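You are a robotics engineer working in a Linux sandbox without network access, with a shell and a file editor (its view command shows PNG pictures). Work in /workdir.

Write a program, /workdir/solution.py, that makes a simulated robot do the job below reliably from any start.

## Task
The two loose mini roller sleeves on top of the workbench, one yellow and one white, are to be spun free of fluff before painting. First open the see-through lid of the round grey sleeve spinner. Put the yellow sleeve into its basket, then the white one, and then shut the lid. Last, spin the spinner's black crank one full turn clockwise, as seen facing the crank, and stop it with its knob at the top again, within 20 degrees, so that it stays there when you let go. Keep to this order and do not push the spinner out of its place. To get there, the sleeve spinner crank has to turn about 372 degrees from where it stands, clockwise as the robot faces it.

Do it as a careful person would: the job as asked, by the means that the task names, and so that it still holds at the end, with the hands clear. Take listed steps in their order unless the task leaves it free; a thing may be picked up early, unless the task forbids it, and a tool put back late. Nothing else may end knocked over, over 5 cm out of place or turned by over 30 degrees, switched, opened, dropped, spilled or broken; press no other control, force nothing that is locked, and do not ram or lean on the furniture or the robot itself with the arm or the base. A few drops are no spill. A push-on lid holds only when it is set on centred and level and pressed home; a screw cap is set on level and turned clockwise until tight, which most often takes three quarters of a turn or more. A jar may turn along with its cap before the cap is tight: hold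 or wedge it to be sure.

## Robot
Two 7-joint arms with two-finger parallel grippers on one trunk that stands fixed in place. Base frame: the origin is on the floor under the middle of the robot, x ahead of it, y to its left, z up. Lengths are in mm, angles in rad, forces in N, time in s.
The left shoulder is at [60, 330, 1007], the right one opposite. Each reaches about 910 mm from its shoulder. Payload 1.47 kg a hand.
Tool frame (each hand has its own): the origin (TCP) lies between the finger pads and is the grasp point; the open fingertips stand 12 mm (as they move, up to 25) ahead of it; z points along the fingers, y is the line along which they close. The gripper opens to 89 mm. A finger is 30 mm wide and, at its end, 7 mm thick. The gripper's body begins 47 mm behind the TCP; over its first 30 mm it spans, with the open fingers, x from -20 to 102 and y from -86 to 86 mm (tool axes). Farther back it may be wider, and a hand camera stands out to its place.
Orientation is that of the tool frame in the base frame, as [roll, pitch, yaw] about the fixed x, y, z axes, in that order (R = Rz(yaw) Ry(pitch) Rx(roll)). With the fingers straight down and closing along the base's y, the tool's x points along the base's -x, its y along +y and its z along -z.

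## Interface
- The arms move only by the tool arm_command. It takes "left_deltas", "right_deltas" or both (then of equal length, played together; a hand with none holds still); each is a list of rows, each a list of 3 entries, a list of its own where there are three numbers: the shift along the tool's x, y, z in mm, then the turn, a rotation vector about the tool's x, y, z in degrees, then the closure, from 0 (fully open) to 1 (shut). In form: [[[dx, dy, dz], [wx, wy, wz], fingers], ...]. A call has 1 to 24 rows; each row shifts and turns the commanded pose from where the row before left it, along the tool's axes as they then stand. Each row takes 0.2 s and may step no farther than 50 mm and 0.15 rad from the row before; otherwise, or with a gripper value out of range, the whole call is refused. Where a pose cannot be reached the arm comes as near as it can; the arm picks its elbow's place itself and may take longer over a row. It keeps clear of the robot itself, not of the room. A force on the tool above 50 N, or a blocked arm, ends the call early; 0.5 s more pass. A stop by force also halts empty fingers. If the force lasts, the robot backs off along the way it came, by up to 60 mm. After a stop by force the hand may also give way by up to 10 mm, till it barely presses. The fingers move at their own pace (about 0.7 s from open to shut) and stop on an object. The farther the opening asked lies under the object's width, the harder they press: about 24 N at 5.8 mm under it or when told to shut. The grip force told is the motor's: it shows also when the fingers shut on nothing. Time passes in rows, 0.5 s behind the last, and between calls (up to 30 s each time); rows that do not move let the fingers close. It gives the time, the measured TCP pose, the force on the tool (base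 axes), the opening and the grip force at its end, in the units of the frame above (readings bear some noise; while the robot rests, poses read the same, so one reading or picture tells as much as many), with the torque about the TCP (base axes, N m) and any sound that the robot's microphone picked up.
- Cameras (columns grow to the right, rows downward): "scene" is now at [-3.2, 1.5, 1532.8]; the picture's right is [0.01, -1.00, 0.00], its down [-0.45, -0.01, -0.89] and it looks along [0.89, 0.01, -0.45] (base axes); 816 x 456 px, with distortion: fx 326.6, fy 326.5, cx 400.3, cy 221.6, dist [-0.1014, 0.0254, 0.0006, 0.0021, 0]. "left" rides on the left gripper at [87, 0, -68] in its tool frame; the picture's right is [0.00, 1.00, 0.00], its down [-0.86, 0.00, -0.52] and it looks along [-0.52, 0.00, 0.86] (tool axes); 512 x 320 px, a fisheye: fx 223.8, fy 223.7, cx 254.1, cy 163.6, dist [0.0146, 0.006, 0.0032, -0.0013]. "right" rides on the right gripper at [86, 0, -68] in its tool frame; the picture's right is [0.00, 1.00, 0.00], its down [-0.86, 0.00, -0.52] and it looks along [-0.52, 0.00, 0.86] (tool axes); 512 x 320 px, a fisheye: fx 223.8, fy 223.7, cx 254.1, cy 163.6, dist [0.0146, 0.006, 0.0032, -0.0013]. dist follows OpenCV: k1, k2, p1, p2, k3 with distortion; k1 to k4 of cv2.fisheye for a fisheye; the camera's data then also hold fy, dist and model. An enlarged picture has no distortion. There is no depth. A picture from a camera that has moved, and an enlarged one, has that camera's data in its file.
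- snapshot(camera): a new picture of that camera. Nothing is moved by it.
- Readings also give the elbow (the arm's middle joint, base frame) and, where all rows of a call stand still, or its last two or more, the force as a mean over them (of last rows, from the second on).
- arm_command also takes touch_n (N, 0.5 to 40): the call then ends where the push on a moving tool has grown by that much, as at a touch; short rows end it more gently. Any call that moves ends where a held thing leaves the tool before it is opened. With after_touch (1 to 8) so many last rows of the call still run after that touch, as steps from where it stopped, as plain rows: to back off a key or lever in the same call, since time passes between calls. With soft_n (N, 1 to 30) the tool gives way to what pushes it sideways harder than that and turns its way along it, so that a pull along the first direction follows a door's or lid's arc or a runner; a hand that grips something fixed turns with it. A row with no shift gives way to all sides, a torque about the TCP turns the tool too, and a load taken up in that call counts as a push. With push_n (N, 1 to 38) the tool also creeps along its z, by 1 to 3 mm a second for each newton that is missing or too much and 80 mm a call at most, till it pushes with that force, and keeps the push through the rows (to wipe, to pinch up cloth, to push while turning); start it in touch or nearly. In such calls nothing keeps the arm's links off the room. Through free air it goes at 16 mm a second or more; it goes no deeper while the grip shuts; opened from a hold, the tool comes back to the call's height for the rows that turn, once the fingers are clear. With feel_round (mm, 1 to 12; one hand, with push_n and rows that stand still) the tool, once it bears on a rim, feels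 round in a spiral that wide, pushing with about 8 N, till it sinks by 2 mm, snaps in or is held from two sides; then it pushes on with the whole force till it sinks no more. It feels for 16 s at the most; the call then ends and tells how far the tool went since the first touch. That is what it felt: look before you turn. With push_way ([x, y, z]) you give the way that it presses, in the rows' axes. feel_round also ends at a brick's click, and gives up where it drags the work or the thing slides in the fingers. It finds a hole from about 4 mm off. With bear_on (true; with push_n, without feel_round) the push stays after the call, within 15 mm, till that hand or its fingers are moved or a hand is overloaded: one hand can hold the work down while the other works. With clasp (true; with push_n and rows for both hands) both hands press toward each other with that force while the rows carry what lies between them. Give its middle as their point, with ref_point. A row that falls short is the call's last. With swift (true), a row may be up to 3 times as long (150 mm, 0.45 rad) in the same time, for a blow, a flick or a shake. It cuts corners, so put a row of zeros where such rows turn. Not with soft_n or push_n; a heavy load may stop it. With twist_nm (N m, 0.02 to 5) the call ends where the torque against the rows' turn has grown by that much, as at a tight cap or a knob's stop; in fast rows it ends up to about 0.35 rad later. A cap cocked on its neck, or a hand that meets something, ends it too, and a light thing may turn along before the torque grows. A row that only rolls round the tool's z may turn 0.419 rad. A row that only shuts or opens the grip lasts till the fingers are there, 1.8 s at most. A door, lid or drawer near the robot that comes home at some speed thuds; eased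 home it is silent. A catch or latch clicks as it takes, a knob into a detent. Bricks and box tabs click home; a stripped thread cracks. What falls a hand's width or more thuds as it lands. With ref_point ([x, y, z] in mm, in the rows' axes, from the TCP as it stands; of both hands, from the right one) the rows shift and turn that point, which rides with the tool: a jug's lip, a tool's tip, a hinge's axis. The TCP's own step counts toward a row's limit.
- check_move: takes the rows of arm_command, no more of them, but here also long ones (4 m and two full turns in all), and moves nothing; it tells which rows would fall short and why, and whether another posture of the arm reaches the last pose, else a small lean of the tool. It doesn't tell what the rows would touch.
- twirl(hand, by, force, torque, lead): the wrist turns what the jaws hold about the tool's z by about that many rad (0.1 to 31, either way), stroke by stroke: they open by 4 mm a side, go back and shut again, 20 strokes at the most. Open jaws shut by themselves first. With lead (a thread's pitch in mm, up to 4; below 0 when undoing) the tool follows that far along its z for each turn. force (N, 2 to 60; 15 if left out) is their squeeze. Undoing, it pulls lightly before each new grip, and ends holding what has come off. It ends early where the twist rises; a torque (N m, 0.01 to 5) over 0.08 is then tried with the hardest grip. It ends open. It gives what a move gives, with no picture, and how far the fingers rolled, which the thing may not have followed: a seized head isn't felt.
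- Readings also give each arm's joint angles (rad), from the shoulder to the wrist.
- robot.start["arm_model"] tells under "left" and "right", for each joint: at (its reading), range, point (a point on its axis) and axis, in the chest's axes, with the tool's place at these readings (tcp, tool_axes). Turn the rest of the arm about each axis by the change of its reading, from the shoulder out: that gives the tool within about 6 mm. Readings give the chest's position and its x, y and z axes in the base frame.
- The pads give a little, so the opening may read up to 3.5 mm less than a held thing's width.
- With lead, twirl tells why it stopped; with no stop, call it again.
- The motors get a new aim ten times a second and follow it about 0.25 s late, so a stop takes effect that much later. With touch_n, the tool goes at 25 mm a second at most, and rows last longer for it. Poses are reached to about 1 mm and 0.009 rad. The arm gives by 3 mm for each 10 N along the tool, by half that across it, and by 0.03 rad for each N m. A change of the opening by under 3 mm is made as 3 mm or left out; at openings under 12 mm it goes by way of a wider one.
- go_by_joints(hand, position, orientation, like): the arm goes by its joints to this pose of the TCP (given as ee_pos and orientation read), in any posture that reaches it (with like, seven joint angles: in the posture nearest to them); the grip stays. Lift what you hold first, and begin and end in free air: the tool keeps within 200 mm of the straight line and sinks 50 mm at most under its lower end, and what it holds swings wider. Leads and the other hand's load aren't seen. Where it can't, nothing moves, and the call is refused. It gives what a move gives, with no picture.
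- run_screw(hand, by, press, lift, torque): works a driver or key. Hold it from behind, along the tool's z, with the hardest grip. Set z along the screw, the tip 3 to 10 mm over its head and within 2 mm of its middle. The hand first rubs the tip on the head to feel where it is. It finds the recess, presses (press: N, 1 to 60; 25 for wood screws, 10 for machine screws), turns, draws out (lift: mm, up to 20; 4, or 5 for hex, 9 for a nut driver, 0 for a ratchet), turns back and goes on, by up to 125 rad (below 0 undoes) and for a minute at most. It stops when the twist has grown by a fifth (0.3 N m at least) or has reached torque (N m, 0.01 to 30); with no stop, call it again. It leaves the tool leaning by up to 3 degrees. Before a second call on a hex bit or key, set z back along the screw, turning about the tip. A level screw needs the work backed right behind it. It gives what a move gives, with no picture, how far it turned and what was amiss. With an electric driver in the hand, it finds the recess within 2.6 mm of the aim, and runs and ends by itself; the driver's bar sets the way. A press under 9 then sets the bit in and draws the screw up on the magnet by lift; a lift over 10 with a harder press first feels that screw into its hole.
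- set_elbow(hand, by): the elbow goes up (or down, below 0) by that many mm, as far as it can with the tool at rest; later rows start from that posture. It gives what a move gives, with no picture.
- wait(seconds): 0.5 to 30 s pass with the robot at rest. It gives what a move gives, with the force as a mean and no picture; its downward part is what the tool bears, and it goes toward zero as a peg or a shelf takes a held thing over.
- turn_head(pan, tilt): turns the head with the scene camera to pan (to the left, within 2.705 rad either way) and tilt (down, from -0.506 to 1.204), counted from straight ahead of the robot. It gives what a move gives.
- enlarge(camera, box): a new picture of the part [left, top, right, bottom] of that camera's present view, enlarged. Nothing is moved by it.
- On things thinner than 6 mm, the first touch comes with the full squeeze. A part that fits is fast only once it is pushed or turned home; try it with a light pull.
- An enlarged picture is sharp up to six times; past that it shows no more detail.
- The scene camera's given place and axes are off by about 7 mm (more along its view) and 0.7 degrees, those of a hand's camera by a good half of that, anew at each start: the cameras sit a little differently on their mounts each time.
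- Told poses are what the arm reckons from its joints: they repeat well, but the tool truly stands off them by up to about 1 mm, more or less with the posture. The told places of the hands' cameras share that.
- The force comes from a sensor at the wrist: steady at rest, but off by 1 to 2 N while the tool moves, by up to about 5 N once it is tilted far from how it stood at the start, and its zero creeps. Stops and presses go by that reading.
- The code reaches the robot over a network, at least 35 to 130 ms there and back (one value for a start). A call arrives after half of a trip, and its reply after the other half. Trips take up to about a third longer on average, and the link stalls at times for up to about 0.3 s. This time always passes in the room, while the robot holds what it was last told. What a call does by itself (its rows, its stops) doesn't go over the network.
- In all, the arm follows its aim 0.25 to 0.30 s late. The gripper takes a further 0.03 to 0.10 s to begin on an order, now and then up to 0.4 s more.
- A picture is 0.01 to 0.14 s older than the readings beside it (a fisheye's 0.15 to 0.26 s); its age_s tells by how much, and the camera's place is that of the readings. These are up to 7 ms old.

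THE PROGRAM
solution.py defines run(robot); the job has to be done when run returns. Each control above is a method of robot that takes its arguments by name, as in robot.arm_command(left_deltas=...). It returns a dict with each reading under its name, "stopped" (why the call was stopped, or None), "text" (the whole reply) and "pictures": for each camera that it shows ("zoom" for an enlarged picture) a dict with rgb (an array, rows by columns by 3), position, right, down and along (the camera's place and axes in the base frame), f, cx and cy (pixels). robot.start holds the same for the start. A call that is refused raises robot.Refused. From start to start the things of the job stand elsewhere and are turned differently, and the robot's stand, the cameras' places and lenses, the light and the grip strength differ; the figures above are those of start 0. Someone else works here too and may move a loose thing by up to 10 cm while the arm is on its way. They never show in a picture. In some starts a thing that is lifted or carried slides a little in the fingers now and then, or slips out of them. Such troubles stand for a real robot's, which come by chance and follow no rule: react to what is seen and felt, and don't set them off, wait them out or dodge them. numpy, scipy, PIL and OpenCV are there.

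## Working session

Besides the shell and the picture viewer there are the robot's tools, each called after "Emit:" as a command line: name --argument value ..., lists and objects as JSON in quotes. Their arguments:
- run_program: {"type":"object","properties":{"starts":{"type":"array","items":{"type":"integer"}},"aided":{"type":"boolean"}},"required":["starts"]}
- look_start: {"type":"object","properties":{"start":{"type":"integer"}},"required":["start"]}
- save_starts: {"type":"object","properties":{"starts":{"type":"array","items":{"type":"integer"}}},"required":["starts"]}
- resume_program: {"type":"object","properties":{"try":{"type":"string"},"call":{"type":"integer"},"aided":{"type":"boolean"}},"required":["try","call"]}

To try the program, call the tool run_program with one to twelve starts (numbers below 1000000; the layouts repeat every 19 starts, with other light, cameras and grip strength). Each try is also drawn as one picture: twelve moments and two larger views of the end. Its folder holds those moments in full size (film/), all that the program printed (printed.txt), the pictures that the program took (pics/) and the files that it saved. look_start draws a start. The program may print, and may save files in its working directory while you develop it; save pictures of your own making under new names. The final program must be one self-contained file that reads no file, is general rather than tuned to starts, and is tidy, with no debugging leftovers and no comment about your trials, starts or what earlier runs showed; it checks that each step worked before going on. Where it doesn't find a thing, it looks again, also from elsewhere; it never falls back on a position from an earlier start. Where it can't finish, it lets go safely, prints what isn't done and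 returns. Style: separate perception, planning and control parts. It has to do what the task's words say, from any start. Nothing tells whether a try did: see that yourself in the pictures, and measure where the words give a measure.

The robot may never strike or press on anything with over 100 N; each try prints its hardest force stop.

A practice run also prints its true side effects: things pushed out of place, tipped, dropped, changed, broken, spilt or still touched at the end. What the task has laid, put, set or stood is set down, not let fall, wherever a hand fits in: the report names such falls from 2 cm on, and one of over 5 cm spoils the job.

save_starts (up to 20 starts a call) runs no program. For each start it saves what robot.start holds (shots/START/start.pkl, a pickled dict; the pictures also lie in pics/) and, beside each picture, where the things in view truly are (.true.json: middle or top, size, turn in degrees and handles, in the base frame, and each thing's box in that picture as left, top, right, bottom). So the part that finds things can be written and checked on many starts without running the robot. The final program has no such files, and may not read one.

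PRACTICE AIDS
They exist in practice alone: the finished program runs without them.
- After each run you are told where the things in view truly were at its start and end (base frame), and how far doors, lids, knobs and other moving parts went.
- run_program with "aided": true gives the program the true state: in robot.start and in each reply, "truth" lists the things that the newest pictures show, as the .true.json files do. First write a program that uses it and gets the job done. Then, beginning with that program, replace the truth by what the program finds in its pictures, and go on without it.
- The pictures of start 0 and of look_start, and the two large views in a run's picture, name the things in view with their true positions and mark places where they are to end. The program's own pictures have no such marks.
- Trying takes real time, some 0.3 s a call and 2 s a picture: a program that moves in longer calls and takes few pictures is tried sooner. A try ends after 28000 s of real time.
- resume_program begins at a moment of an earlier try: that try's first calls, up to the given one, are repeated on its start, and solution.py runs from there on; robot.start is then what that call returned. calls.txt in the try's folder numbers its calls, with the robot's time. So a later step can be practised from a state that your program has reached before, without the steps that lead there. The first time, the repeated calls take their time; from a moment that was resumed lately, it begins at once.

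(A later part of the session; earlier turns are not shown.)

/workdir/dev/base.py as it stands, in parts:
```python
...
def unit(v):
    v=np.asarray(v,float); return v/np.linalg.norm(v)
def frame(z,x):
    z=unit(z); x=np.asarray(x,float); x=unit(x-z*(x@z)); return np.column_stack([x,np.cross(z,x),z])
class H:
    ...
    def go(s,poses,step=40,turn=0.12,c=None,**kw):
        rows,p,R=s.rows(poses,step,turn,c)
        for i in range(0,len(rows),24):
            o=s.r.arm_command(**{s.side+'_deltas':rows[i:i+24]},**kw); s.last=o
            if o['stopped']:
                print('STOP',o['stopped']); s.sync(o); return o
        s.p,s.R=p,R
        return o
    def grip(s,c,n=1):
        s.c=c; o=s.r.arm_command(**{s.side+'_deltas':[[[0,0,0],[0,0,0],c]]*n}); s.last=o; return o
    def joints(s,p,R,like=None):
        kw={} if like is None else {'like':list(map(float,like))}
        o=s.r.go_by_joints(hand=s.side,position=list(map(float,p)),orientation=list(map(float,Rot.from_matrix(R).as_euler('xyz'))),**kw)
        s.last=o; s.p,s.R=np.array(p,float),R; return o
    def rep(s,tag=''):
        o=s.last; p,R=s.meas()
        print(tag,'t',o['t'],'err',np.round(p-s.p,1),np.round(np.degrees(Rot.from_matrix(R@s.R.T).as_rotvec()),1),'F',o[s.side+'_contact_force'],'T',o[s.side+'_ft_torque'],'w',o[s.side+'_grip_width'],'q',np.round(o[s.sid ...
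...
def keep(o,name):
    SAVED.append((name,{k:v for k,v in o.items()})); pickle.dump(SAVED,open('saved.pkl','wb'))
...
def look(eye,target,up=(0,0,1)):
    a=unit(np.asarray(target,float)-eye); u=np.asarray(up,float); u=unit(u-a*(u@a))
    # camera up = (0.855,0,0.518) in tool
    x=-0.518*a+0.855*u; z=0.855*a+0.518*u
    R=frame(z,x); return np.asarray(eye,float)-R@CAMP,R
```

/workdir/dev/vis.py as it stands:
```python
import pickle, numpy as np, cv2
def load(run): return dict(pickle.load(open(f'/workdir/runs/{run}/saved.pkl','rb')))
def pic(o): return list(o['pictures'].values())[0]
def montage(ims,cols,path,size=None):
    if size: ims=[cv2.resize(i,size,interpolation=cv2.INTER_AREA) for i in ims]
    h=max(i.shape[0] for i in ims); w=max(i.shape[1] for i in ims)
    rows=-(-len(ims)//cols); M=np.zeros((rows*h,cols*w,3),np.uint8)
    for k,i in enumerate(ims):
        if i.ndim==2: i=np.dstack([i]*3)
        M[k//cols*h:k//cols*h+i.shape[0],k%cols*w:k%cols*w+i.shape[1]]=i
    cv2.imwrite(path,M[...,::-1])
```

View /tmp/a.png

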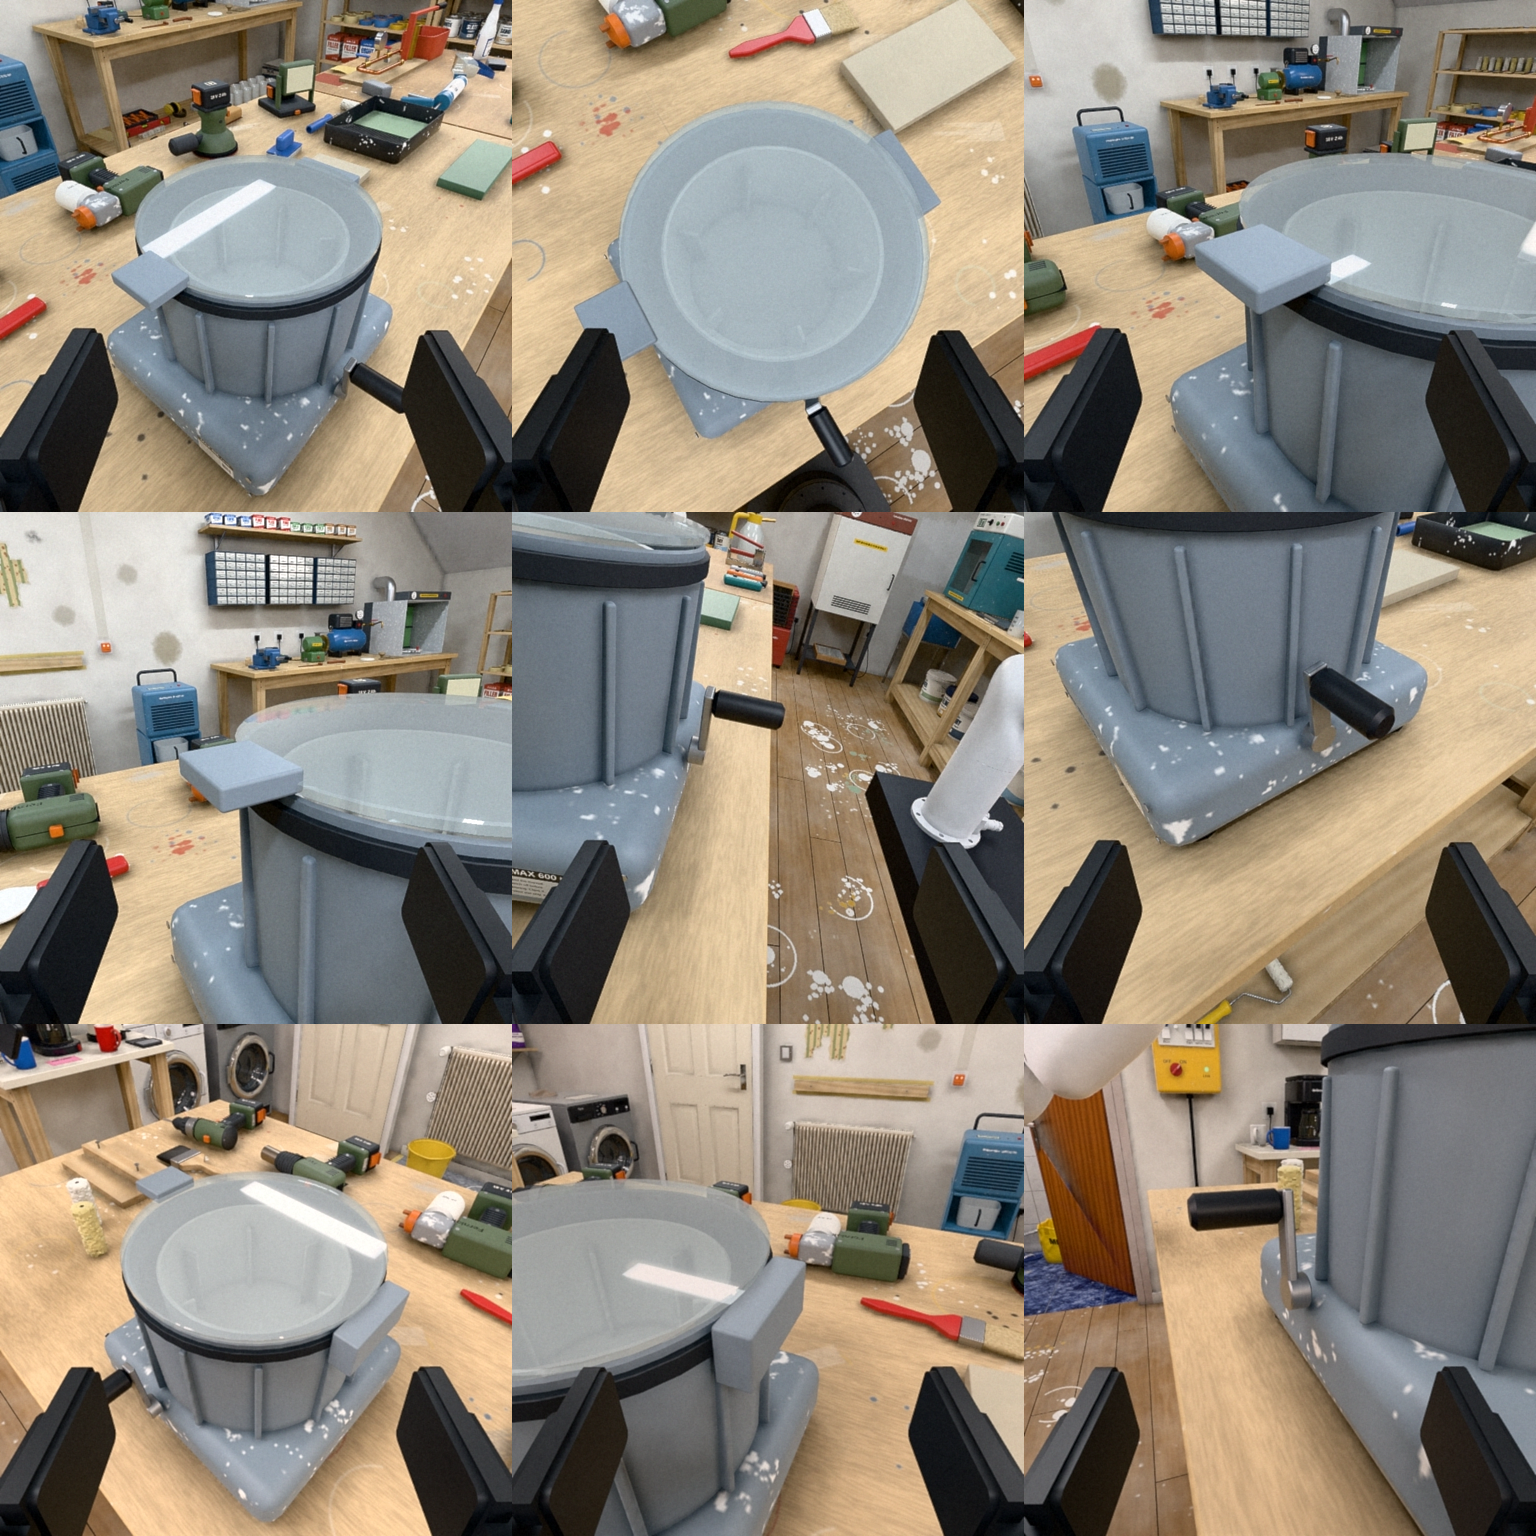

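```bash
cd /workdir && cat >> dev/vis.py <<'EOF'
def project(c,P):
    P=np.asarray(P,float); d=P-np.asarray(c['position']); x=d@np.asarray(c['right']); y=d@np.asarray(c['down']); z=d@np.asarray(c['along'])
    m=c.get('model'); k=c.get('dist')
    if m=='fisheye':
        r=np.hypot(x,y)+1e-9; t=np.arctan2(r,z); s=t*(1+k[0]*t**2+k[1]*t**4+k[2]*t**6+k[3]*t**8)/r; u,v=x*s,y*s
    else:
        u,v=x/z,y/z
        if m=='radial':
            r2=u*u+v*v; s=1+k[0]*r2+k[1]*r2**2+k[4]*r2**3
            u,v=u*s+2*k[2]*u*v+k[3]*(r2+2*u*u), v*s+k[2]*(r2+2*v*v)+2*k[3]*u*v
    return np.stack([c['cx']+c['f']*u,c['cy']+c.get('fy',c['f'])*v],-1)
def ray(c,uv):
    d=np.asarray(c['along'])+np.asarray(c['right'])*(uv[0]-c['cx'])/c['f']+np.asarray(c['down'])*(uv[1]-c['cy'])/c['f']; return d/np.linalg.norm(d)
def tri(obs):
    A=np.zeros((3,3)); b=np.zeros(3)
    for c,uv in obs:
        d=ray(c,uv); M=np.eye(3)-np.outer(d,d); A+=M; b+=M@np.asarray(c['position'])
    P=np.linalg.solve(A,b); return P.round(1),[np.round(project(c,P)-uv,1).tolist() for c,uv in obs]
def onz(c,uv,z):
    d=ray(c,uv); p=np.asarray(c['position']); return (p+d*(z-p[2])/d[2]).round(1)
def circ(r,z,c=(0,0),n=90):
    a=np.linspace(0,2*np.pi,n); return np.stack([c[0]+r*np.cos(a),c[1]+r*np.sin(a),z+0*a],1)
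def box(x,y,z):
    L=[]
    for zz in z: L.append(np.array([[x[0],y[0],zz],[x[1],y[0],zz],[x[1],y[1],zz],[x[0],y[1],zz],[x[0],y[0],zz]]))
    for xx in x:
        for yy in y: L.append(np.array([[xx,yy,z[0]],[xx,yy,z[1]]]))
    return L
def draw(c,lines,scale=1,col=(255,0,0),im=None):
    if im is None: im=cv2.resize(c['rgb'],None,fx=scale,fy=scale,interpolation=cv2.INTER_CUBIC)
    for l in lines:
        uv=(project(c,l)+0.5)*scale-0.5
        if np.abs(uv).max()<1e4: cv2.polylines(im,[np.round(uv*16).astype(np.int32)],False,col,1,cv2.LINE_AA,4)
    return im
EOF
python3 -c "
import sys; sys.path.insert(0,'dev')
from vis import *
d=load('004_start0')
z={i:pic(d[f'z{i}']) for i in range(11)}
# tab corners (top)
print('tab outer front top',tri([(z[0],(147,307)),(z[2],(1255-1024,292)),(z[3],(220,790-512))]))
print('tab outer back top',tri([(z[0],(111,270)),(z[2],(1196-1024,250)),(z[3],(180,755-512)),(z[1],(575-512,308))]))
print('tab inner front top',tri([(z[0],(187,277)),(z[2],(1330-1024,260)),(z[3],(302,770-512)),(z[1],(657-512,338))]))
print('tab inner back top',tri([(z[0],(151,252)),(z[2],(1268-1024,225)),(z[3],(251,741-512)),(z[1],(627-512,282))]))
print('tab outer front bot',tri([(z[2],(1255-1024,313)),(z[3],(222,810-512))]))
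print('knob end',tri([(z[5],(1383-1024,722-512)),(z[4],(783-512,715-512)),(z[10],(1188-1024,1211-1024))]))
print('knob root',tri([(z[4],(714-512,704-512)),(z[10],(1280-1024,1208-1024))]))
for i,uv in ((5,(1200-1024,1023-512)),(5,(1535-1024,755-512)),(10,(1148-1024,1190-1024)),(10,(1193-1024,1535-1024))): print('edge',onz(z[i],uv,880))
B=np.array([640,-100,0])
M=[circ(122,1108),circ(122,1116),circ(124,1104),circ(124,1090),circ(88,1085),circ(88,977)]+box((-25,25),(120,165),(1109,1121))+box((-40,40),(-140,-122),(1080,1115))+box((-130,130),(-130,130),(890,950))
montage([draw(z[i],[m+B for m in M],1.5) for i in (0,1,4,9)],2,'/tmp/a.png')
"
```

```text
tab outer front top (array([ 611.2,   53.8, 1123.7]), [[1.0, -1.6], [0.9, 3.9], [-3.3, -1.3]])
tab outer back top (array([ 663.7,   48.9, 1120.8]), [[1.0, 2.9], [-0.8, -3.3], [1.2, -0.7], [-0.9, -0.9]])
tab inner front top (array([ 616.8,   11.3, 1119.5]), [[0.7, -2.0], [-1.0, 2.4], [1.2, 0.9], [-1.4, 0.5]])
tab inner back top (array([ 661.4,   11. , 1121. ]), [[0.9, -1.5], [-3.0, 1.1], [1.6, 0.7], [-0.5, 0.8]])
tab outer front bot (array([ 617.7,   49.7, 1110.9]), [[0.4, -0.5], [-0.4, 0.5]])
knob end (array([ 438.3,  -72.6, 1010.2]), [[4.9, 4.3], [-2.3, 1.1], [2.3, -5.1]])
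knob root (array([ 490. ,  -76.2, 1006.3]), [[1.0, 0.8], [1.4, -0.8]])
edge [412.4  76.9 880. ]
edge [ 412.7 -300.3  880. ]
edge [412.2 689.9 880. ]
edge [ 416.5 -167.4  880. ]
```

View /tmp/a.png

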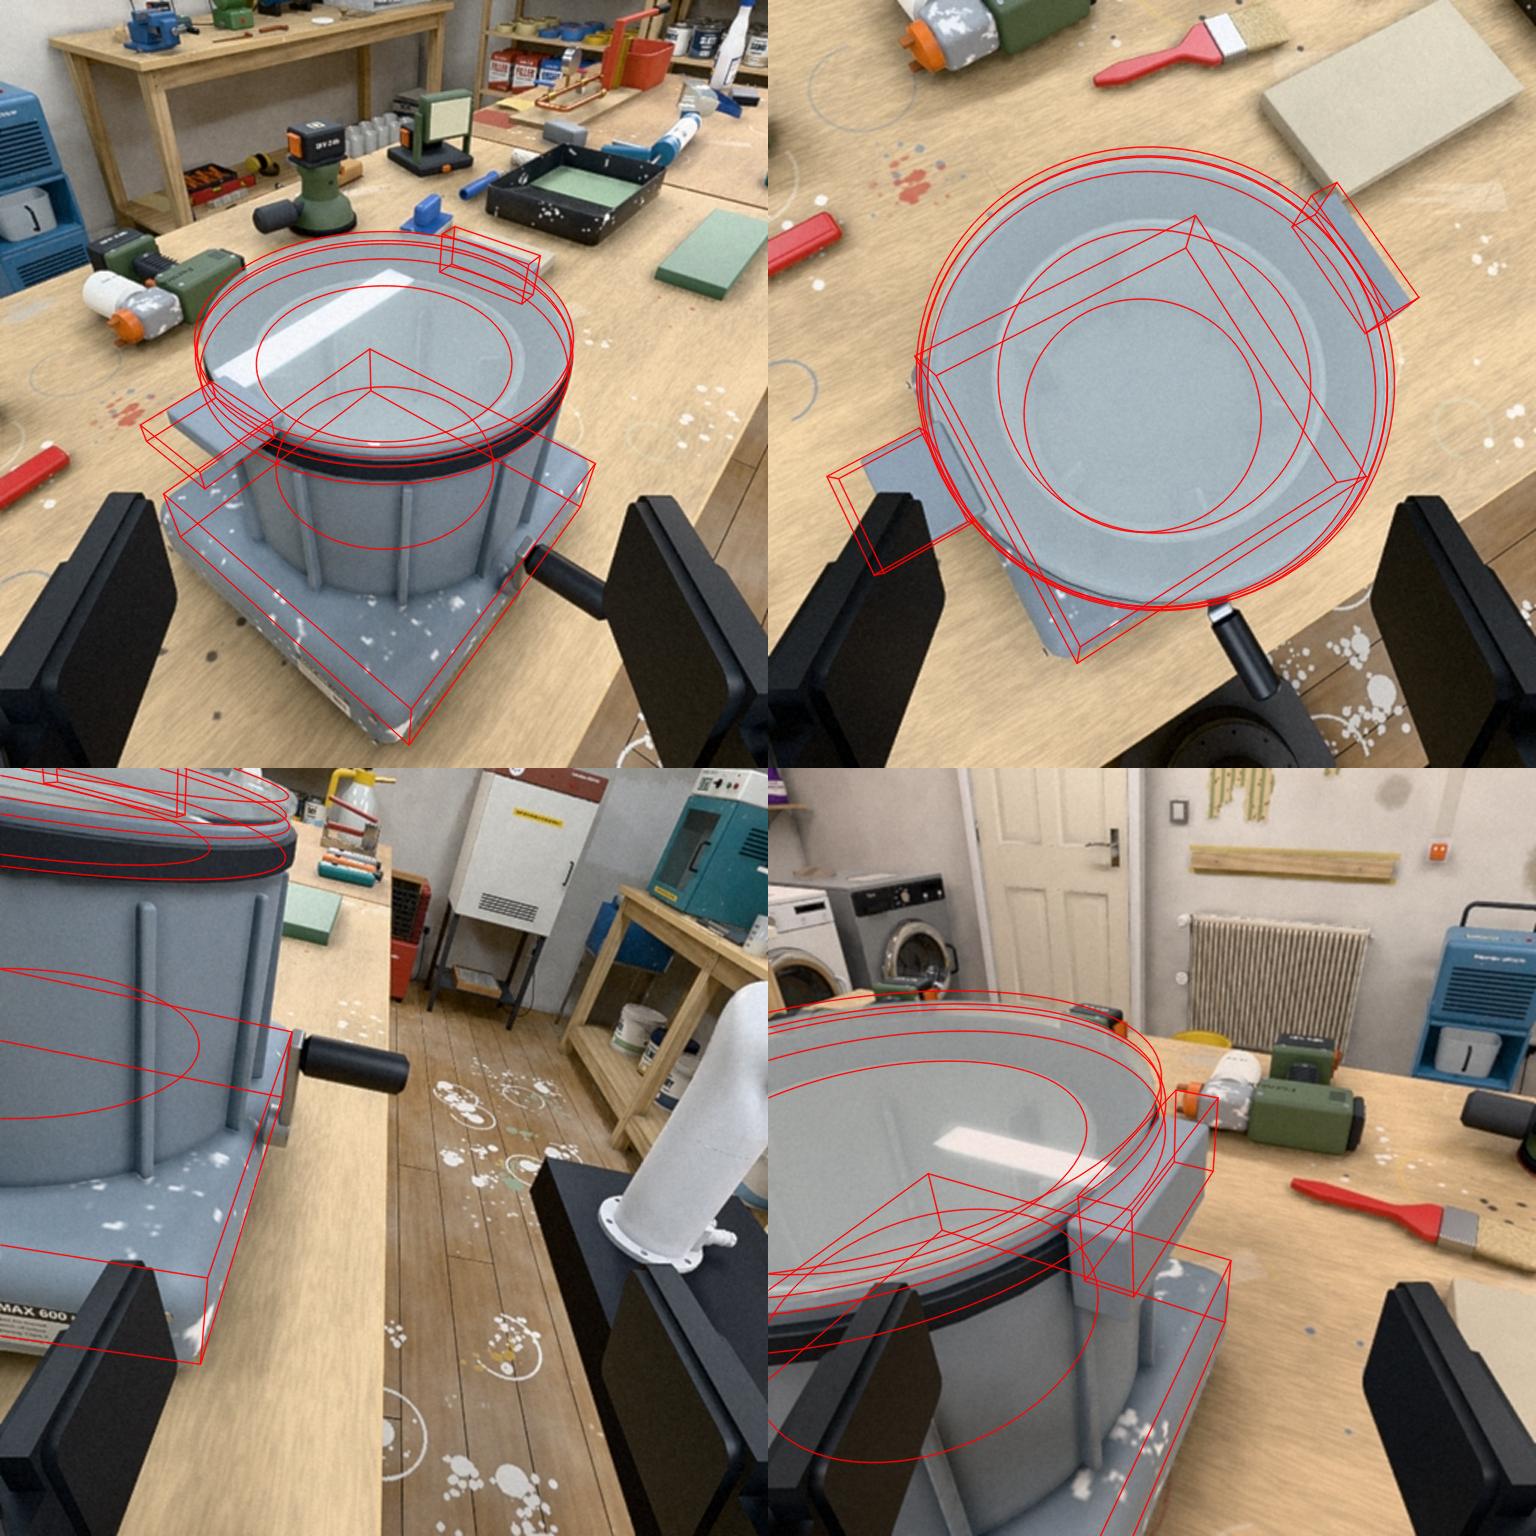

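```bash
cd /workdir && cat > dev/kin.py <<'EOF'
def skew(a):
    return np.array([[0,-a[2],a[1]],[a[2],0,-a[0]],[-a[1],a[0],0.]])
class Chain:
    def __init__(s,start,side):
        m=start['arm_model'][side]; o=np.array(start['chest position'],float); A=np.array(start['chest axes'],float)
        s.at=np.array(m['at']); s.lo,s.hi=np.array(m['range']).T
        s.pt=np.array(m['point'])@A+o; s.ax=np.array([unit(a) for a in np.array(m['axis'])@A])
        s.tcp=np.array(m['tcp'])@A+o; T=np.array(m['tool_axes'])@A; s.R0=frame(T[2],T[0])
        s.K=[skew(a) for a in s.ax]
    def links(s,q):
        q=np.atleast_2d(q)-s.at; n=len(q); R=np.broadcast_to(np.eye(3),(n,3,3)); t=np.zeros((n,3)); Rs=[];ts=[]
        for j in range(7):
            K=s.K[j]; Rj=np.eye(3)+np.sin(q[:,j,None,None])*K+(1-np.cos(q[:,j,None,None]))*(K@K)
            Rn=R@Rj; t=t+(R-Rn)@s.pt[j]; R=Rn; Rs.append(R); ts.append(t)
        return np.stack(Rs,1),np.stack(ts,1)
    def fk(s,q):
        R,t=s.links(q); return R[:,6]@s.tcp+t[:,6],R[:,6]@s.R0
    def ik(s,p,Q,q,iters=40,centre=0.0):
        q=np.array(np.atleast_2d(q),float); mid=(s.lo+s.hi)/2; half=(s.hi-s.lo)/2
        for it in range(iters+1):
            R,t=s.links(q); P=R[:,6]@s.tcp+t[:,6]
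            e=np.concatenate([(p-P)/300,Rot.from_matrix(Q@(R[:,6]@s.R0).transpose(0,2,1)).as_rotvec()],1)
            if it==iters: break
            ax=np.einsum('njab,jb->nja',R,s.ax); pt=np.einsum('njab,jb->nja',R,s.pt)+t
            J=np.concatenate([np.cross(ax,P[:,None]-pt)/300,ax],2)
            n0=-centre*((q-mid)/half)**5 if it<iters-5 else 0*q
            rhs=e-np.einsum('nja,nj->na',J,n0)
            dq=n0+(J@np.linalg.solve(J.transpose(0,2,1)@J+1e-3*np.eye(6),rhs[...,None]))[...,0]
            q=np.clip(q+dq/np.maximum(1,np.abs(dq).max(1,keepdims=True)/0.5),s.lo,s.hi)
        return q,np.linalg.norm(e,axis=1)<0.004
    def margin(s,q): return np.minimum(q-s.lo,s.hi-q).min(-1)
def best_path(ch,poses,n=120,near=None,seed=0):
    rng=np.random.default_rng(seed); q=rng.uniform(ch.lo,ch.hi,(n,7))*0.7
    if near is not None: q[:10]=near+rng.normal(0,0.2,(10,7))
    q,ok=ch.ik(poses[0][0],poses[0][1],q,60,0.2); Q=[q]
    for p,R in poses[1:]:
        q2,o=ch.ik(p,R,q,8); ok&=o&(np.abs(q2-q).max(1)<0.9); q=q2; Q.append(q)
    Q=np.stack(Q,1)[ok]
    if not len(Q): return None
    R,t=ch.links(Q.reshape(-1,7)); ez=(R[:,2]@ch.pt[3]+t[:,2])[:,2].reshape(len(Q),-1).min(1)
    sc=np.minimum(ch.margin(Q).min(1),0.5)+np.minimum(ez-1150,0)/200-0.02*np.abs(np.diff(Q,axis=1)).sum((1,2))
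    if near is not None: sc-=0.03*np.abs(Q[:,0]-near).sum(1)
    i=np.argmax(sc); return Q[i],sc[i],ch.margin(Q[i]).min(),ez[i]
EOF
cat > /tmp/t.py <<'EOF'
exec(open('/workdir/dev/base.py').read()); exec(open('/workdir/dev/kin.py').read())
import sys,time; sys.path.insert(0,'/workdir/dev')
from vis import *
st=pickle.load(open('/workdir/shots/0/start.pkl','rb'))
d=load('004_start0'); print(d['s0'].keys())
C={s:Chain(st,s) for s in ('left','right')}
for s,q,p in (('left',[-0.265, -0.702, 0.438, 2.019, 0.419, 1.227, -0.148],[419.8, 149.8, 1230.4]),('left',[-0.288, -0.625, 0.504, 1.962, 0.401, 1.192, -0.105],[440.1, 129.6, 1230.4])):
    print(C[s].fk(q)[0]-p)
B=np.array([640,-100,0.]); Hn=B+[0,-130,1115]
np.set_printoptions(precision=2,suppress=True,linewidth=150)
def lid(a,phi,flip,back=0):
    Ra=Rot.from_rotvec([math.radians(a),0,0]).as_matrix()
    z=np.array([math.cos(phi),-math.sin(phi),0]); x=flip*np.array([math.sin(phi),math.cos(phi),0])
    return Hn+Ra@(np.array([0,273,0.])-back*z),Ra@frame(z,x)
for s in C:
  for phi in (0,15,30):
    for flip in (1,-1):
        t=time.time(); r=best_path(C[s],[lid(a,math.radians(phi),flip) for a in range(0,101,10)],near=C[s].at)
        print(s,phi,flip,None if r is None else (r[0][0],r[0][-1],r[1:]),round(time.time()-t,2))
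def crank(th,tilt,az=0):
    z=np.array([math.cos(tilt)*math.cos(az),math.cos(tilt)*math.sin(az),-math.sin(tilt)])
    return B+[-180,20-55*math.sin(th),955+55*math.cos(th)],frame(z,[1,0,1.5])
for s in C:
  for tilt in (15,30,45,60,75):
        r=best_path(C[s],[crank(math.radians(a),math.radians(tilt)) for a in range(0,361,30)],near=C[s].at)
        print(s,tilt,None if r is None else (r[0][0],r[0][6],r[1:]))
EOF
python3 /tmp/t.py
```

```text
dict_keys(['stopped', 'text', 'taken', 'truth', 'pictures'])
[[0.19150055 0.28451306 0.61946613]]
[[ 0.08142999  0.81786639 -0.022518  ]]
left 0 1 None 0.09
left 0 -1 None 0.09
left 15 1 None 0.09
left 15 -1 None 0.09
left 30 1 None 0.09
left 30 -1 None 0.09
right 0 1 (array([ 1.27,  0.72, -0.52,  1.58,  1.3 , -0.85, -2.25]), array([ 1.06, -0.15, -0.6 ,  1.68,  1.52, -0.46, -1.44]), (np.float64(0.23026621036800307), np.float64(0.8014067440915849), np.float64(1197.7045535074947))) 0.09
right 0 -1 (array([ 1.3 ,  0.31, -0.62,  1.84, -1.99,  0.77, -2.35]), array([ 1.13, -0.4 , -0.88,  1.8 , -1.76,  0.28, -1.52]), (np.float64(0.3003726742538416), np.float64(0.7038341480481409), np.float64(1272.4971387587248))) 0.09
right 15 1 (array([ 1.27,  0.44, -0.51,  1.69, -1.67,  1.02,  0.59]), array([ 1.07, -0.37, -0.8 ,  1.77, -0.89,  0.39,  0.84]), (np.float64(0.2257602079905219), np.float64(1.388373743248627), np.float64(1253.2833399051715))) 0.09
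right 15 -1 (array([ 1.26,  0.43, -0.5 ,  1.69, -1.67,  1.03, -2.55]), array([ 1.05, -0.36, -0.8 ,  1.77, -0.88,  0.39, -2.31]), (np.float64(0.32032839008050956), np.float64(0.5000917688087392), np.float64(1253.543830020716))) 0.09
right 30 1 (array([ 1.53,  0.78, -0.95,  1.44, -1.11,  1.06,  0.37]), array([ 1.42, -0.38, -1.01,  1.52, -0.65,  0.8 ,  0.56]), (np.float64(0.22405185396251864), np.float64(1.27466662097713), np.float64(1192.797480770108))) 0.09
right 30 -1 (array([ 1.35,  0.67, -0.64,  1.43, -1.32,  1.21, -2.72]), array([ 1.05, -0.24, -0.8 ,  1.55, -0.36,  0.72, -2.74]), (np.float64(0.1272064544691319), np.float64(0.31464632761423506), np.float64(1210.9359016737412))) 0.09
left 15 (array([ 1.45,  0.12, -0.35,  2.19, -1.66,  1.02,  2.27]), array([ 1.45,  0.38, -0.36,  2.18, -1.74,  1.  ,  2.56]), (np.float64(0.1629025684108948), np.float64(0.4780011760934393), np.float64(1254.3056367779564)))
left 30 (array([ 1.59,  0.08, -0.57,  2.13, -1.34,  0.83,  1.97]), array([ 1.59,  0.32, -0.61,  2.16, -1.48,  0.68,  2.28]), (np.float64(0.1954123330005748), np.float64(0.7564564175390838), np.float64(1263.1638958740339)))
left 45 (array([ 1.47,  0.07, -0.51,  2.05, -0.93,  0.76,  1.58]), array([ 1.48,  0.27, -0.57,  2.13, -1.08,  0.54,  1.85]), (np.float64(0.21943068497020218), np.float64(0.893710791802869), np.float64(1268.524817982357)))
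left 60 (array([ 1.46,  0.12, -0.56,  1.93, -0.47,  0.83,  1.19]), array([ 1.46,  0.28, -0.59,  2.08, -0.49,  0.55,  1.29]), (np.float64(0.2519566853235141), np.float64(0.9663407765577761), np.float64(1265.598320670678)))
left 75 (array([ 1.3 ,  0.21, -0.48,  1.74, -0.11,  1.04,  0.89]), array([ 1.29,  0.33, -0.47,  1.92, -0.07,  0.75,  0.9 ]), (np.float64(0.25997380611396526), np.float64(1.119548984698186), np.float64(1256.2850444771498)))
right 15 (array([ 1.28,  0.18, -0.19,  2.54,  1.25, -1.11, -0.41]), array([ 1.25,  0.56, -0.18,  2.56,  1.09, -1.21,  0.02]), (np.float64(0.0491551274565753), np.float64(0.4026626339573638), np.float64(1227.487054641383)))
right 30 (array([ 1.04, -0.37, -0.28,  2.56, -1.59,  0.72,  1.96]), array([ 1.08, -0.08, -0.32,  2.59, -1.92,  0.7 ,  2.43]), (np.float64(0.12563463345344877), np.float64(0.45725915224495406), np.float64(1293.452881347226)))
right 45 (array([ 1.14, -0.37, -0.41,  2.48, -1.15,  0.69,  1.53]), array([ 1.09, -0.11, -0.45,  2.53, -1.52,  0.48,  1.97]), (np.float64(0.19459406652238737), np.float64(0.5265857934426008), np.float64(1291.358341767824)))
right 60 (array([ 1.15, -0.31, -0.45,  2.35, -0.69,  0.77,  1.12]), array([ 1.09, -0.1 , -0.49,  2.49, -0.87,  0.44,  1.34]), (np.float64(0.23973432906309725), np.float64(0.6017311281239022), np.float64(1295.1824246761862)))
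right 75 (array([ 1.16, -0.2 , -0.51,  2.17, -0.31,  0.96,  0.81]), array([ 1.17, -0.04, -0.56,  2.35, -0.29,  0.62,  0.82]), (np.float64(0.2776626690314362), np.float64(0.7536522931054006), np.float64(1299.400694848581)))
```

```bash
cd /workdir && cat > dev/e1.py <<'EOF'
np.set_printoptions(precision=2,suppress=True,linewidth=150)
def truth(robot,cam='scene'):
    o=robot.snapshot(camera=cam); T=o['truth']; T=T['things'] if isinstance(T,dict) and 'things' in T else T
    return o,T
def tr(robot):
    o,T=truth(robot)
    if isinstance(T,dict): T=sum([v for v in T.values() if isinstance(v,list)],[])
    return {t['name'].split()[-1]:t.get('now',t.get('centre')) for t in T}
def run(robot):
    L=H(robot,'left'); A=H(robot,'right'); C={s:Chain(robot.start,s) for s in ('left','right')}
    print(robot.start['truth'])
    B=np.array([640,-100,0.]); Hn=B+[0,-130,1115]
    def lid(a,phi=0,flip=1,back=0):
        Ra=Rot.from_rotvec([math.radians(a),0,0]).as_matrix()
        z=np.array([math.cos(phi),-math.sin(phi),0]); x=flip*np.array([math.sin(phi),math.cos(phi),0])
        return Hn+Ra@(np.array([-10,273,0.])-back*z),Ra@frame(z,x)
    P=[(lid(0,back=200)[0]+[0,0,80],lid(0)[1]),lid(0,back=100)]+[lid(a) for a in range(0,101,10)]+[lid(100,back=80)]
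    Q,*r=best_path(C['right'],P,near=C['right'].at); print(Q,r)
    A.joints(*P[0],like=Q[0]); A.rep('via')
    A.go([P[1]]); A.rep('pre')
    keep(robot.snapshot(camera='right'),'pre')
    for c in (0,0.3,0.6,0.75):
        A.grip(c); A.rep(c); keep(robot.enlarge(camera='scene',box=[270,200,450,380]),f'g{c}'); keep(robot.enlarge(camera='right',box=[134,80,374,320]),f'h{c}')
    A.grip(0.5)
    A.go([lid(0)],step=15); A.rep('at'); keep(robot.enlarge(camera='right',box=[134,80,374,320]),'at')
    A.grip(0.78); A.rep('fork')
    for a in (1,2,3,5,10,20,30,40,50,60,70,80,90,95,98,100):
        A.go([lid(a)],step=12); A.rep(a); print('   ',tr(robot))
    A.grip(0.5); A.go([lid(100,back=80)]); A.rep('out'); print(tr(robot))
    robot.wait(seconds=3); print(tr(robot))
    keep(robot.enlarge(camera='scene',box=[350,130,600,380]),'open')
    # look in
    p,R=look(np.array([560,-30,1350.]),[640,-100,1000],(1,-0.6,0))
    Q,*r=best_path(C['left'],[(p,R)],near=C['left'].at)
    p2=lid(100,back=80)[0]+[-120,-100,0]
    A.go([(p2,A.R)]); A.rep('away')
    L.joints(p,R,like=Q[0]); L.rep(); keep(robot.enlarge(camera='left',box=[134,43,374,283]),'in0')
    p,R=look(np.array([520,30,1270.]),[640,-100,1050],(1,-0.6,1))
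    L.go([(p,R)]); L.rep(); keep(robot.enlarge(camera='left',box=[134,43,374,283]),'in1')
    L.go([(np.array([330,330,1250.]),R)]); L.rep()
    A.go([lid(100,back=80)]); A.go([lid(100)],step=15); A.rep(); A.grip(0.78)
    for a in (95,90,80,70,60,50,40,30,20,10,5,2,0,-0.5,-1):
        A.go([lid(a)],step=12); A.rep(a); print('   ',tr(robot))
    A.go([lid(0)]); A.grip(0.5); A.go([lid(0,back=100)]); A.go([P[0]]); A.rep(); print(tr(robot))
EOF
cat dev/base.py dev/kin.py dev/e1.py > solution.py
```

```text
(no output)
```

Emit:
run_program --starts '[0]' --aided true

```text
start 0: the program ran to its end; ended at 85 s after 101 calls; force stops 0; side effects: none; picture: runs/005_start0/film.png
truly, at the start (base frame, mm): sleeve spinner lid middle [640.0, -89.0, 1112.0], turned to -0.0 degrees (shut 0.0, open 100.0); new mini sleeve middle [632.0, 286.0, 930.0], turned 51.0 degrees; new mini sleeve middle [665.0, 363.0, 930.0], turned 146.0 degrees; sleeve spinner crank middle [481.0, -72.0, 993.0], turned to 168.0 degrees (shut 0.0, open 360.0); sleeve spinner basket middle [640.0, -100.0, 1014.0], turned to 1008.0 degrees (shut 0.0, open 360.0)
truly, at the end (base frame, mm): sleeve spinner lid middle [640.0, -89.0, 1112.0], turned to 0.1 degrees (shut 0.0, open 100.0); new mini sleeve middle [632.0, 286.0, 930.0], turned 51.0 degrees; sleeve spinner basket top [640.0, -100.0, 977.0], turned 107.0 degrees; new mini sleeve middle [665.0, 363.0, 930.0], turned 146.0 degrees; sleeve spinner crank middle [481.0, -72.0, 993.0], turned to 167.9 degrees (shut 0.0, open 360.0); sleeve spinner basket middle [640.0, -100.0, 1014.0], turned to 1007.1 degrees (shut 0.0, open 360.0); sleeve spinner middle [640.0, -95.0, 994.0], turned 180.0 degrees
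truly, parts that move: sleeve spinner lid turns from 0 (shut) to 100 (open) degrees: -0 at the start, -0 to 99.2 on the way, 0.1 at the end; sleeve spinner crank turns from 0 (shut) to 360 (open) degrees: 168 at the start, 167.9 to 168 on the way, 167.9 at the end; sleeve spinner basket turns from 0 (shut) to 360 (open) degrees: 1008 at the start, 1007.5 to 1008 on the way, 1007.5 at the end; sleeve spinner basket turns from 0 (shut) to 360 (open) degrees: 1007.5 at the start, 1007.1 to 1007.5 on the way, 1007.1 at the end
[-0.4, -0.6, 0.4] T [-0.01, 0.06, 0.1] w 19.9 q [ 1.26  0.06 -0.59  1.78 -1.87  0.7   0.95]
    {'lid': 30.8, 'sleeve': [665.0, 363.0, 930.0], 'basket': 1007.3, 'crank': 167.9, 'spinner': [640.0, -95.0, 994.0]}
20 t 72.9 err [-0.6  0.8  0.4] [-0.  -0.2  0.1] F [-0.6, -0.6, 0.8] T [-0.01, 0.11, 0.1] w 19.9 q [ 1.26  0.14 -0.57  1.8  -1.91  0.74  0.88]
    {'lid': 20.8, 'sleeve': [665.0, 363.0, 930.0], 'basket': 1007.2, 'crank': 167.9, 'spinner': [640.0, -95.0, 994.0]}
10 t 74.4 err [-0.1  0.1  0.6] [-0.2 -0.2  0. ] F [-0.9, -0.1, 0.0] T [-0.02, 0.01, 0.02] w 19.9 q [ 1.33  0.22 -0.64  1.83 -1.94  0.76  0.83]
    {'lid': 10.8, 'sleeve': [665.0, 363.0, 930.0], 'basket': 1007.2, 'crank': 167.9, 'spinner': [640.0, -95.0, 994.0], 'spreader': [940.0, 150.0, 888.0]}
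5 t 75.5 err [-0.3  0.2  0.3] [-0.1 -0.1  0.1] F [-0.8, -0.9, 0.9] T [-0.01, 0.13, 0.13] w 19.9 q [ 1.33  0.25 -0.63  1.85 -1.97  0.78  0.81]
    {'lid': 5.8, 'sleeve': [665.0, 363.0, 930.0], 'basket': 1007.2, 'crank': 167.9, 'spinner': [640.0, -95.0, 994.0], 'spreader': [940.0, 150.0, 888.0]}
2 t 76.6 err [-0.2  0.2  0.7] [ 0.  -0.1  0.1] F [-0.6, -0.6, 0.3] T [-0.01, 0.03, 0.08] w 19.9 q [ 1.33  0.27 -0.63  1.86 -1.98  0.78  0.8 ]
    {'lid': 3.0, 'sleeve': [665.0, 363.0, 930.0], 'basket': 1007.2, 'crank': 167.9, 'spinner': [640.0, -95.0, 994.0], 'spreader': [940.0, 150.0, 888.0]}
0 t 77.5 err [ 0.  -0.1  0.4] [ 0.1 -0.2  0.1] F [-0.4, -0.3, 0.2] T [-0.02, 0.04, 0.04] w 19.9 q [ 1.33  0.29 -0.63  1.87 -2.    0.79  0.79]
    {'lid': 0.8, 'sleeve': [665.0, 363.0, 930.0], 'basket': 1007.1, 'crank': 167.9, 'spinner': [640.0, -95.0, 994.0], 'spreader': [940.0, 150.0, 888.0]}
-0.5 t 78.4 err [-0.2  0.2  0.6] [-0.  -0.2  0.1] F [-0.7, -0.4, 0.5] T [-0.01, 0.05, 0.04] w 19.9 q [ 1.33  0.29 -0.63  1.88 -2.    0.79  0.79]
    {'lid': 0.5, 'sleeve': [665.0, 363.0, 930.0], 'basket': 1007.1, 'crank': 167.9, 'spinner': [640.0, -95.0, 994.0], 'spreader': [940.0, 150.0, 888.0]}
-1 t 79.6 err [-0.5  0.1  0.9] [-0.  -0.2  0.1] F [-0.7, -0.6, 0.3] T [-0.01, 0.03, 0.09] w 19.9 q [ 1.33  0.29 -0.63  1.88 -2.    0.79  0.79]
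    {'lid': 0.1, 'sleeve': [665.0, 363.0, 930.0], 'basket': 1007.1, 'crank': 167.9, 'spinner': [640.0, -95.0, 994.0], 'spreader': [940.0, 150.0, 888.0]}
 t 85.1 err [0.1 0.4 0.3] [ 0.  -0.1  0.1] F [-0.9, -0.6, 0.6] T [-0.01, 0.09, 0.09] w 43.9 q [ 1.64 -0.25 -0.4   2.24 -1.8   1.32  0.45]
{'lid': 0.1, 'sleeve': [665.0, 363.0, 930.0], 'basket': 1007.1, 'crank': 167.9, 'spinner': [640.0, -95.0, 994.0]}
```

```bash
cd /workdir && sed -n '17,90p' runs/005_start0/printed.txt | sed -e "s/'sleeve': [^]]*], //; s/, 'basket.*//" | paste - - | cut -c1-230 | head -34; python3 -c "
import sys; sys.path.insert(0,'dev')
from vis import *
d=load('005_start0')
montage([pic(d[k])['rgb'] for k in ('g0','g0.6','g0.75','h0','h0.6','at','open','in0','in1')],3,'/tmp/a.png',(512,512))
"
```

```text
pre t 5.8 err [ 0.8 -0.1  0.1] [ 0.1 -0.1 -0.1] F [-0.5, -0.3, 0.4] T [-0.01, 0.06, 0.05] w 88.8 q [ 1.47  0.04 -0.52  2.15 -1.95  1.06  0.72]	0 t 6.7 err [ 0.3  0.2 -0.4] [0.1 0.  0. ] F [-0.4, -0.6, 0.7] T [-0.01, 0.1, 0.09] w 8
0.3 t 8.1 err [ 0.3  0.1 -0.3] [0.1 0.  0. ] F [-0.4, -0.5, 0.8] T [-0.01, 0.12, 0.07] w 61.9 q [ 1.47  0.04 -0.52  2.15 -1.95  1.06  0.72]	0.6 t 9.3 err [ 0.3  0.2 -0.3] [0.1 0.  0. ] F [-0.4, -0.6, 0.8] T [-0.01, 0.11, 0.09] w 3
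0.75 t 10.5 err [ 0.3  0.2 -0.3] [0.1 0.  0. ] F [-0.5, -0.6, 0.6] T [-0.01, 0.09, 0.08] w 22.1 q [ 1.47  0.04 -0.52  2.15 -1.95  1.06  0.72]	at t 13.7 err [0.7 0.  0.4] [ 0.1  0.  -0.1] F [-1.0, -0.8, 0.8] T [-0.02, 0.11, 0.11] w
fork t 14.8 err [-0.3  0.1 -0.2] [ 0.1  0.  -0.1] F [-0.8, -0.7, 0.5] T [-0.01, 0.07, 0.09] w 19.9 q [ 1.35  0.29 -0.65  1.87 -1.98  0.79  0.79]	1 t 15.8 err [-0.2  0.  -0.9] [ 0.   0.2 -0.1] F [-0.7, -0.7, -1.2] T [-0.03, 0.08, 0
    {'lid': 0.1, 'crank': 168.0	2 t 16.7 err [-0.4  0.1  0.3] [ 0.   0.2 -0.1] F [-0.9, -0.8, -0.3] T [-0.03, 0.12, 0.09] w 19.9 q [ 1.34  0.28 -0.65  1.86 -1.97  0.78  0.79]
    {'lid': 1.3, 'crank': 168.0	3 t 17.6 err [-0.4  0.3  0.3] [-0.   0.3 -0.1] F [-0.6, -0.9, -0.8] T [-0.03, 0.1, 0.08] w 19.9 q [ 1.34  0.27 -0.64  1.86 -1.96  0.78  0.79]
    {'lid': 2.3, 'crank': 168.0	5 t 18.5 err [-0.4  0.  -0.3] [-0.1 -0.2 -0. ] F [-0.1, -0.3, -0.3] T [-0.02, 0.06, 0.09] w 19.9 q [ 1.34  0.26 -0.64  1.85 -1.96  0.78  0.81]
    {'lid': 4.2, 'crank': 168.0	10 t 19.6 err [-0.5  0.  -0.2] [ 0.   0.  -0.1] F [-0.7, -1.2, -1.3] T [-0.05, 0.09, 0.08] w 20.4 q [ 1.33  0.22 -0.64  1.83 -1.94  0.76  0.83]
    {'lid': 9.2, 'crank': 168.0	20 t 21.1 err [ 0.3 -0.8 -0.1] [-0.1 -0.1  0. ] F [-1.0, -0.9, -0.9] T [-0.04, 0.15, 0.1] w 20.4 q [ 1.31  0.14 -0.63  1.8  -1.9   0.73  0.89]
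    {'lid': 19.3, 'crank': 168.0	30 t 22.9 err [0.3 0.3 1.1] [-0.1  0.1 -0. ] F [-0.8, -0.6, 0.4] T [-0.01, 0.07, 0.1] w 19.9 q [ 1.28  0.07 -0.62  1.78 -1.85  0.7   0.93]
    {'lid': 29.4, 'crank': 168.0	40 t 25.2 err [ 0.2  1.3 -0.2] [-0.2  0.1  0.2] F [-0.4, -0.7, 0.8] T [-0.01, 0.12, 0.09] w 19.9 q [ 1.26 -0.01 -0.62  1.76 -1.82  0.65  1.  ]
    {'lid': 39.6, 'crank': 168.0	50 t 26.7 err [-0.1  0.1 -0.1] [0.  0.  0.1] F [-0.3, -0.2, 0.3] T [-0.02, 0.07, 0.12] w 19.9 q [ 1.23 -0.09 -0.63  1.76 -1.79  0.62  1.08]
    {'lid': 49.2, 'crank': 168.0	60 t 29.0 err [-0.1  1.   0.6] [-0.1  0.2 -0.2] F [-0.8, -0.3, -0.6] T [-0.02, 0.07, 0.13] w 19.9 q [ 1.29 -0.18 -0.72  1.76 -1.76  0.59  1.14]
    {'lid': 59.1, 'crank': 167.9	70 t 30.5 err [-0.1 -0.4 -0.1] [-0.2 -0.   0.1] F [-0.7, 0.2, -0.2] T [-0.03, 0.09, 0.09] w 19.9 q [ 1.26 -0.26 -0.74  1.78 -1.76  0.54  1.24]
    {'lid': 69.3, 'crank': 167.9	80 t 32.0 err [0.  0.1 0.3] [ 0.2 -0.   0.1] F [-0.7, 0.5, 0.1] T [-0.02, 0.05, 0.08] w 19.9 q [ 1.22 -0.34 -0.76  1.79 -1.75  0.48  1.35]
    {'lid': 79.2, 'crank': 167.9	90 t 33.5 err [ 0.3 -0.2  0.3] [-0.   0.   0.3] F [-0.9, 0.0, -0.2] T [-0.03, 0.07, 0.13] w 19.9 q [ 1.23 -0.43 -0.83  1.82 -1.77  0.43  1.44]
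    {'lid': 89.3, 'crank': 167.9	95 t 34.6 err [-0.2 -0.3  0.6] [-0.2  0.1  0.2] F [-0.8, -0.5, 0.4] T [-0.01, 0.06, 0.08] w 19.9 q [ 1.21 -0.46 -0.85  1.83 -1.78  0.4   1.51]
    {'lid': 94.4, 'crank': 167.9	98 t 35.7 err [0.3 0.6 0.4] [-0.2  0.1  0.2] F [-0.6, -0.5, 0.4] T [-0.02, 0.06, 0.07] w 19.9 q [ 1.23 -0.49 -0.87  1.84 -1.79  0.39  1.54]
    {'lid': 97.3, 'crank': 167.9	100 t 36.6 err [ 0.3 -0.2  0.6] [-0.2  0.1  0.2] F [-0.8, 0.3, 0.3] T [-0.02, 0.06, 0.02] w 19.9 q [ 1.22 -0.51 -0.88  1.84 -1.79  0.38  1.57]
    {'lid': 99.2, 'crank': 167.9	out t 39.8 err [1.  0.2 0.1] [-0.2  0.1  0.2] F [-0.9, -1.0, 0.7] T [-0.02, 0.1, 0.14] w 43.9 q [ 1.05 -0.75 -0.61  2.08 -1.75  0.53  1.48]
{'lid': 99.2, 'crank': 167.9	{'lid': 99.2, 'crank': 167.9
away t 45.2 err [1.1 0.9 0.1] [-0.1 -0.1  0. ] F [-0.9, -0.6, 0.3] T [-0.01, 0.04, 0.09] w 43.9 q [ 0.86 -1.24 -0.48  2.35 -1.48  0.61  1.06]	 t 49.0 err [-0.2 -0.2  0.1] [-0.2 -0.1  0. ] F [-0.3, -0.3, -0.7] T [-0.02, -0.1, 0.04]
 t 50.7 err [-0.2  0.9 -0.2] [0.1 0.1 0. ] F [-0.9, -0.1, -1.2] T [-0.09, -0.17, 0.1] w 88.8 q [ 1.22 -0.23 -0.69  2.32 -0.45 -0.21  0.39]	 t 54.2 err [ 0.8 -1.3 -0.3] [0.2 0.1 0.2] F [-0.5, -0.9, -1.1] T [-0.06, -0.16, 0.16] w 88
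 t 59.0 err [-0.5 -0.2  0.5] [-0.1 -0.1  0. ] F [-0.5, -0.6, 0.6] T [-0.01, 0.09, 0.08] w 43.9 q [ 1.21 -0.5  -0.87  1.85 -1.8   0.38  1.58]	95 t 61.2 err [-0.2 -0.4  0.7] [ 0.1 -0.1 -0.1] F [-0.3, -1.4, 1.0] T [-0.01, 0.09, 0.05]
    {'lid': 95.9	90 t 62.3 err [-0.4 -0.1  0. ] [ 0.  -0.  -0.2] F [-0.5, -1.4, 0.0] T [0.0, 0.07, 0.09] w 19.9 q [ 1.2  -0.42 -0.81  1.82 -1.78  0.43  1.47]
    {'lid': 90.9	80 t 63.8 err [-0.1  0.1  0.3] [ 0.1  0.  -0.1] F [-0.8, -1.3, 0.5] T [0.0, 0.08, 0.13] w 19.9 q [ 1.24 -0.34 -0.77  1.79 -1.76  0.49  1.34]
    {'lid': 80.9	70 t 65.3 err [-0.4  0.4  0.2] [ 0.1 -0.1 -0.3] F [-0.8, -1.2, 0.5] T [-0.01, 0.08, 0.11] w 19.9 q [ 1.24 -0.26 -0.72  1.78 -1.76  0.54  1.25]
    {'lid': 70.8	60 t 66.8 err [-0.2 -0.1  0.3] [-0.1  0.1 -0.1] F [-0.8, -0.6, 0.7] T [-0.02, 0.1, 0.08] w 19.9 q [ 1.24 -0.18 -0.68  1.76 -1.77  0.58  1.15]
    {'lid': 60.8	50 t 68.3 err [-0.5  0.1  0.6] [-0.1 -0.1 -0. ] F [-0.6, -0.8, 0.3] T [-0.01, 0.04, 0.11] w 19.9 q [ 1.25 -0.09 -0.64  1.76 -1.79  0.62  1.08]
    {'lid': 50.9	40 t 69.8 err [-0.9 -0.   0.1] [-0.  -0.1 -0.1] F [-0.9, -0.8, 0.4] T [-0.01, 0.03, 0.08] w 19.9 q [ 1.25 -0.01 -0.61  1.77 -1.82  0.67  1.  ]
    {'lid': 40.9	30 t 71.4 err [-0.4 -0.1 -0.1] [ 0.2 -0.2  0. ] F [-0.4, -0.6, 0.4] T [-0.01, 0.06, 0.1] w 19.9 q [ 1.26  0.06 -0.59  1.78 -1.87  0.7   0.95]
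    {'lid': 30.8	20 t 72.9 err [-0.6  0.8  0.4] [-0.  -0.2  0.1] F [-0.6, -0.6, 0.8] T [-0.01, 0.11, 0.1] w 19.9 q [ 1.26  0.14 -0.57  1.8  -1.91  0.74  0.88]
    {'lid': 20.8	10 t 74.4 err [-0.1  0.1  0.6] [-0.2 -0.2  0. ] F [-0.9, -0.1, 0.0] T [-0.02, 0.01, 0.02] w 19.9 q [ 1.33  0.22 -0.64  1.83 -1.94  0.76  0.83]
    {'lid': 10.8	5 t 75.5 err [-0.3  0.2  0.3] [-0.1 -0.1  0.1] F [-0.8, -0.9, 0.9] T [-0.01, 0.13, 0.13] w 19.9 q [ 1.33  0.25 -0.63  1.85 -1.97  0.78  0.81]
```

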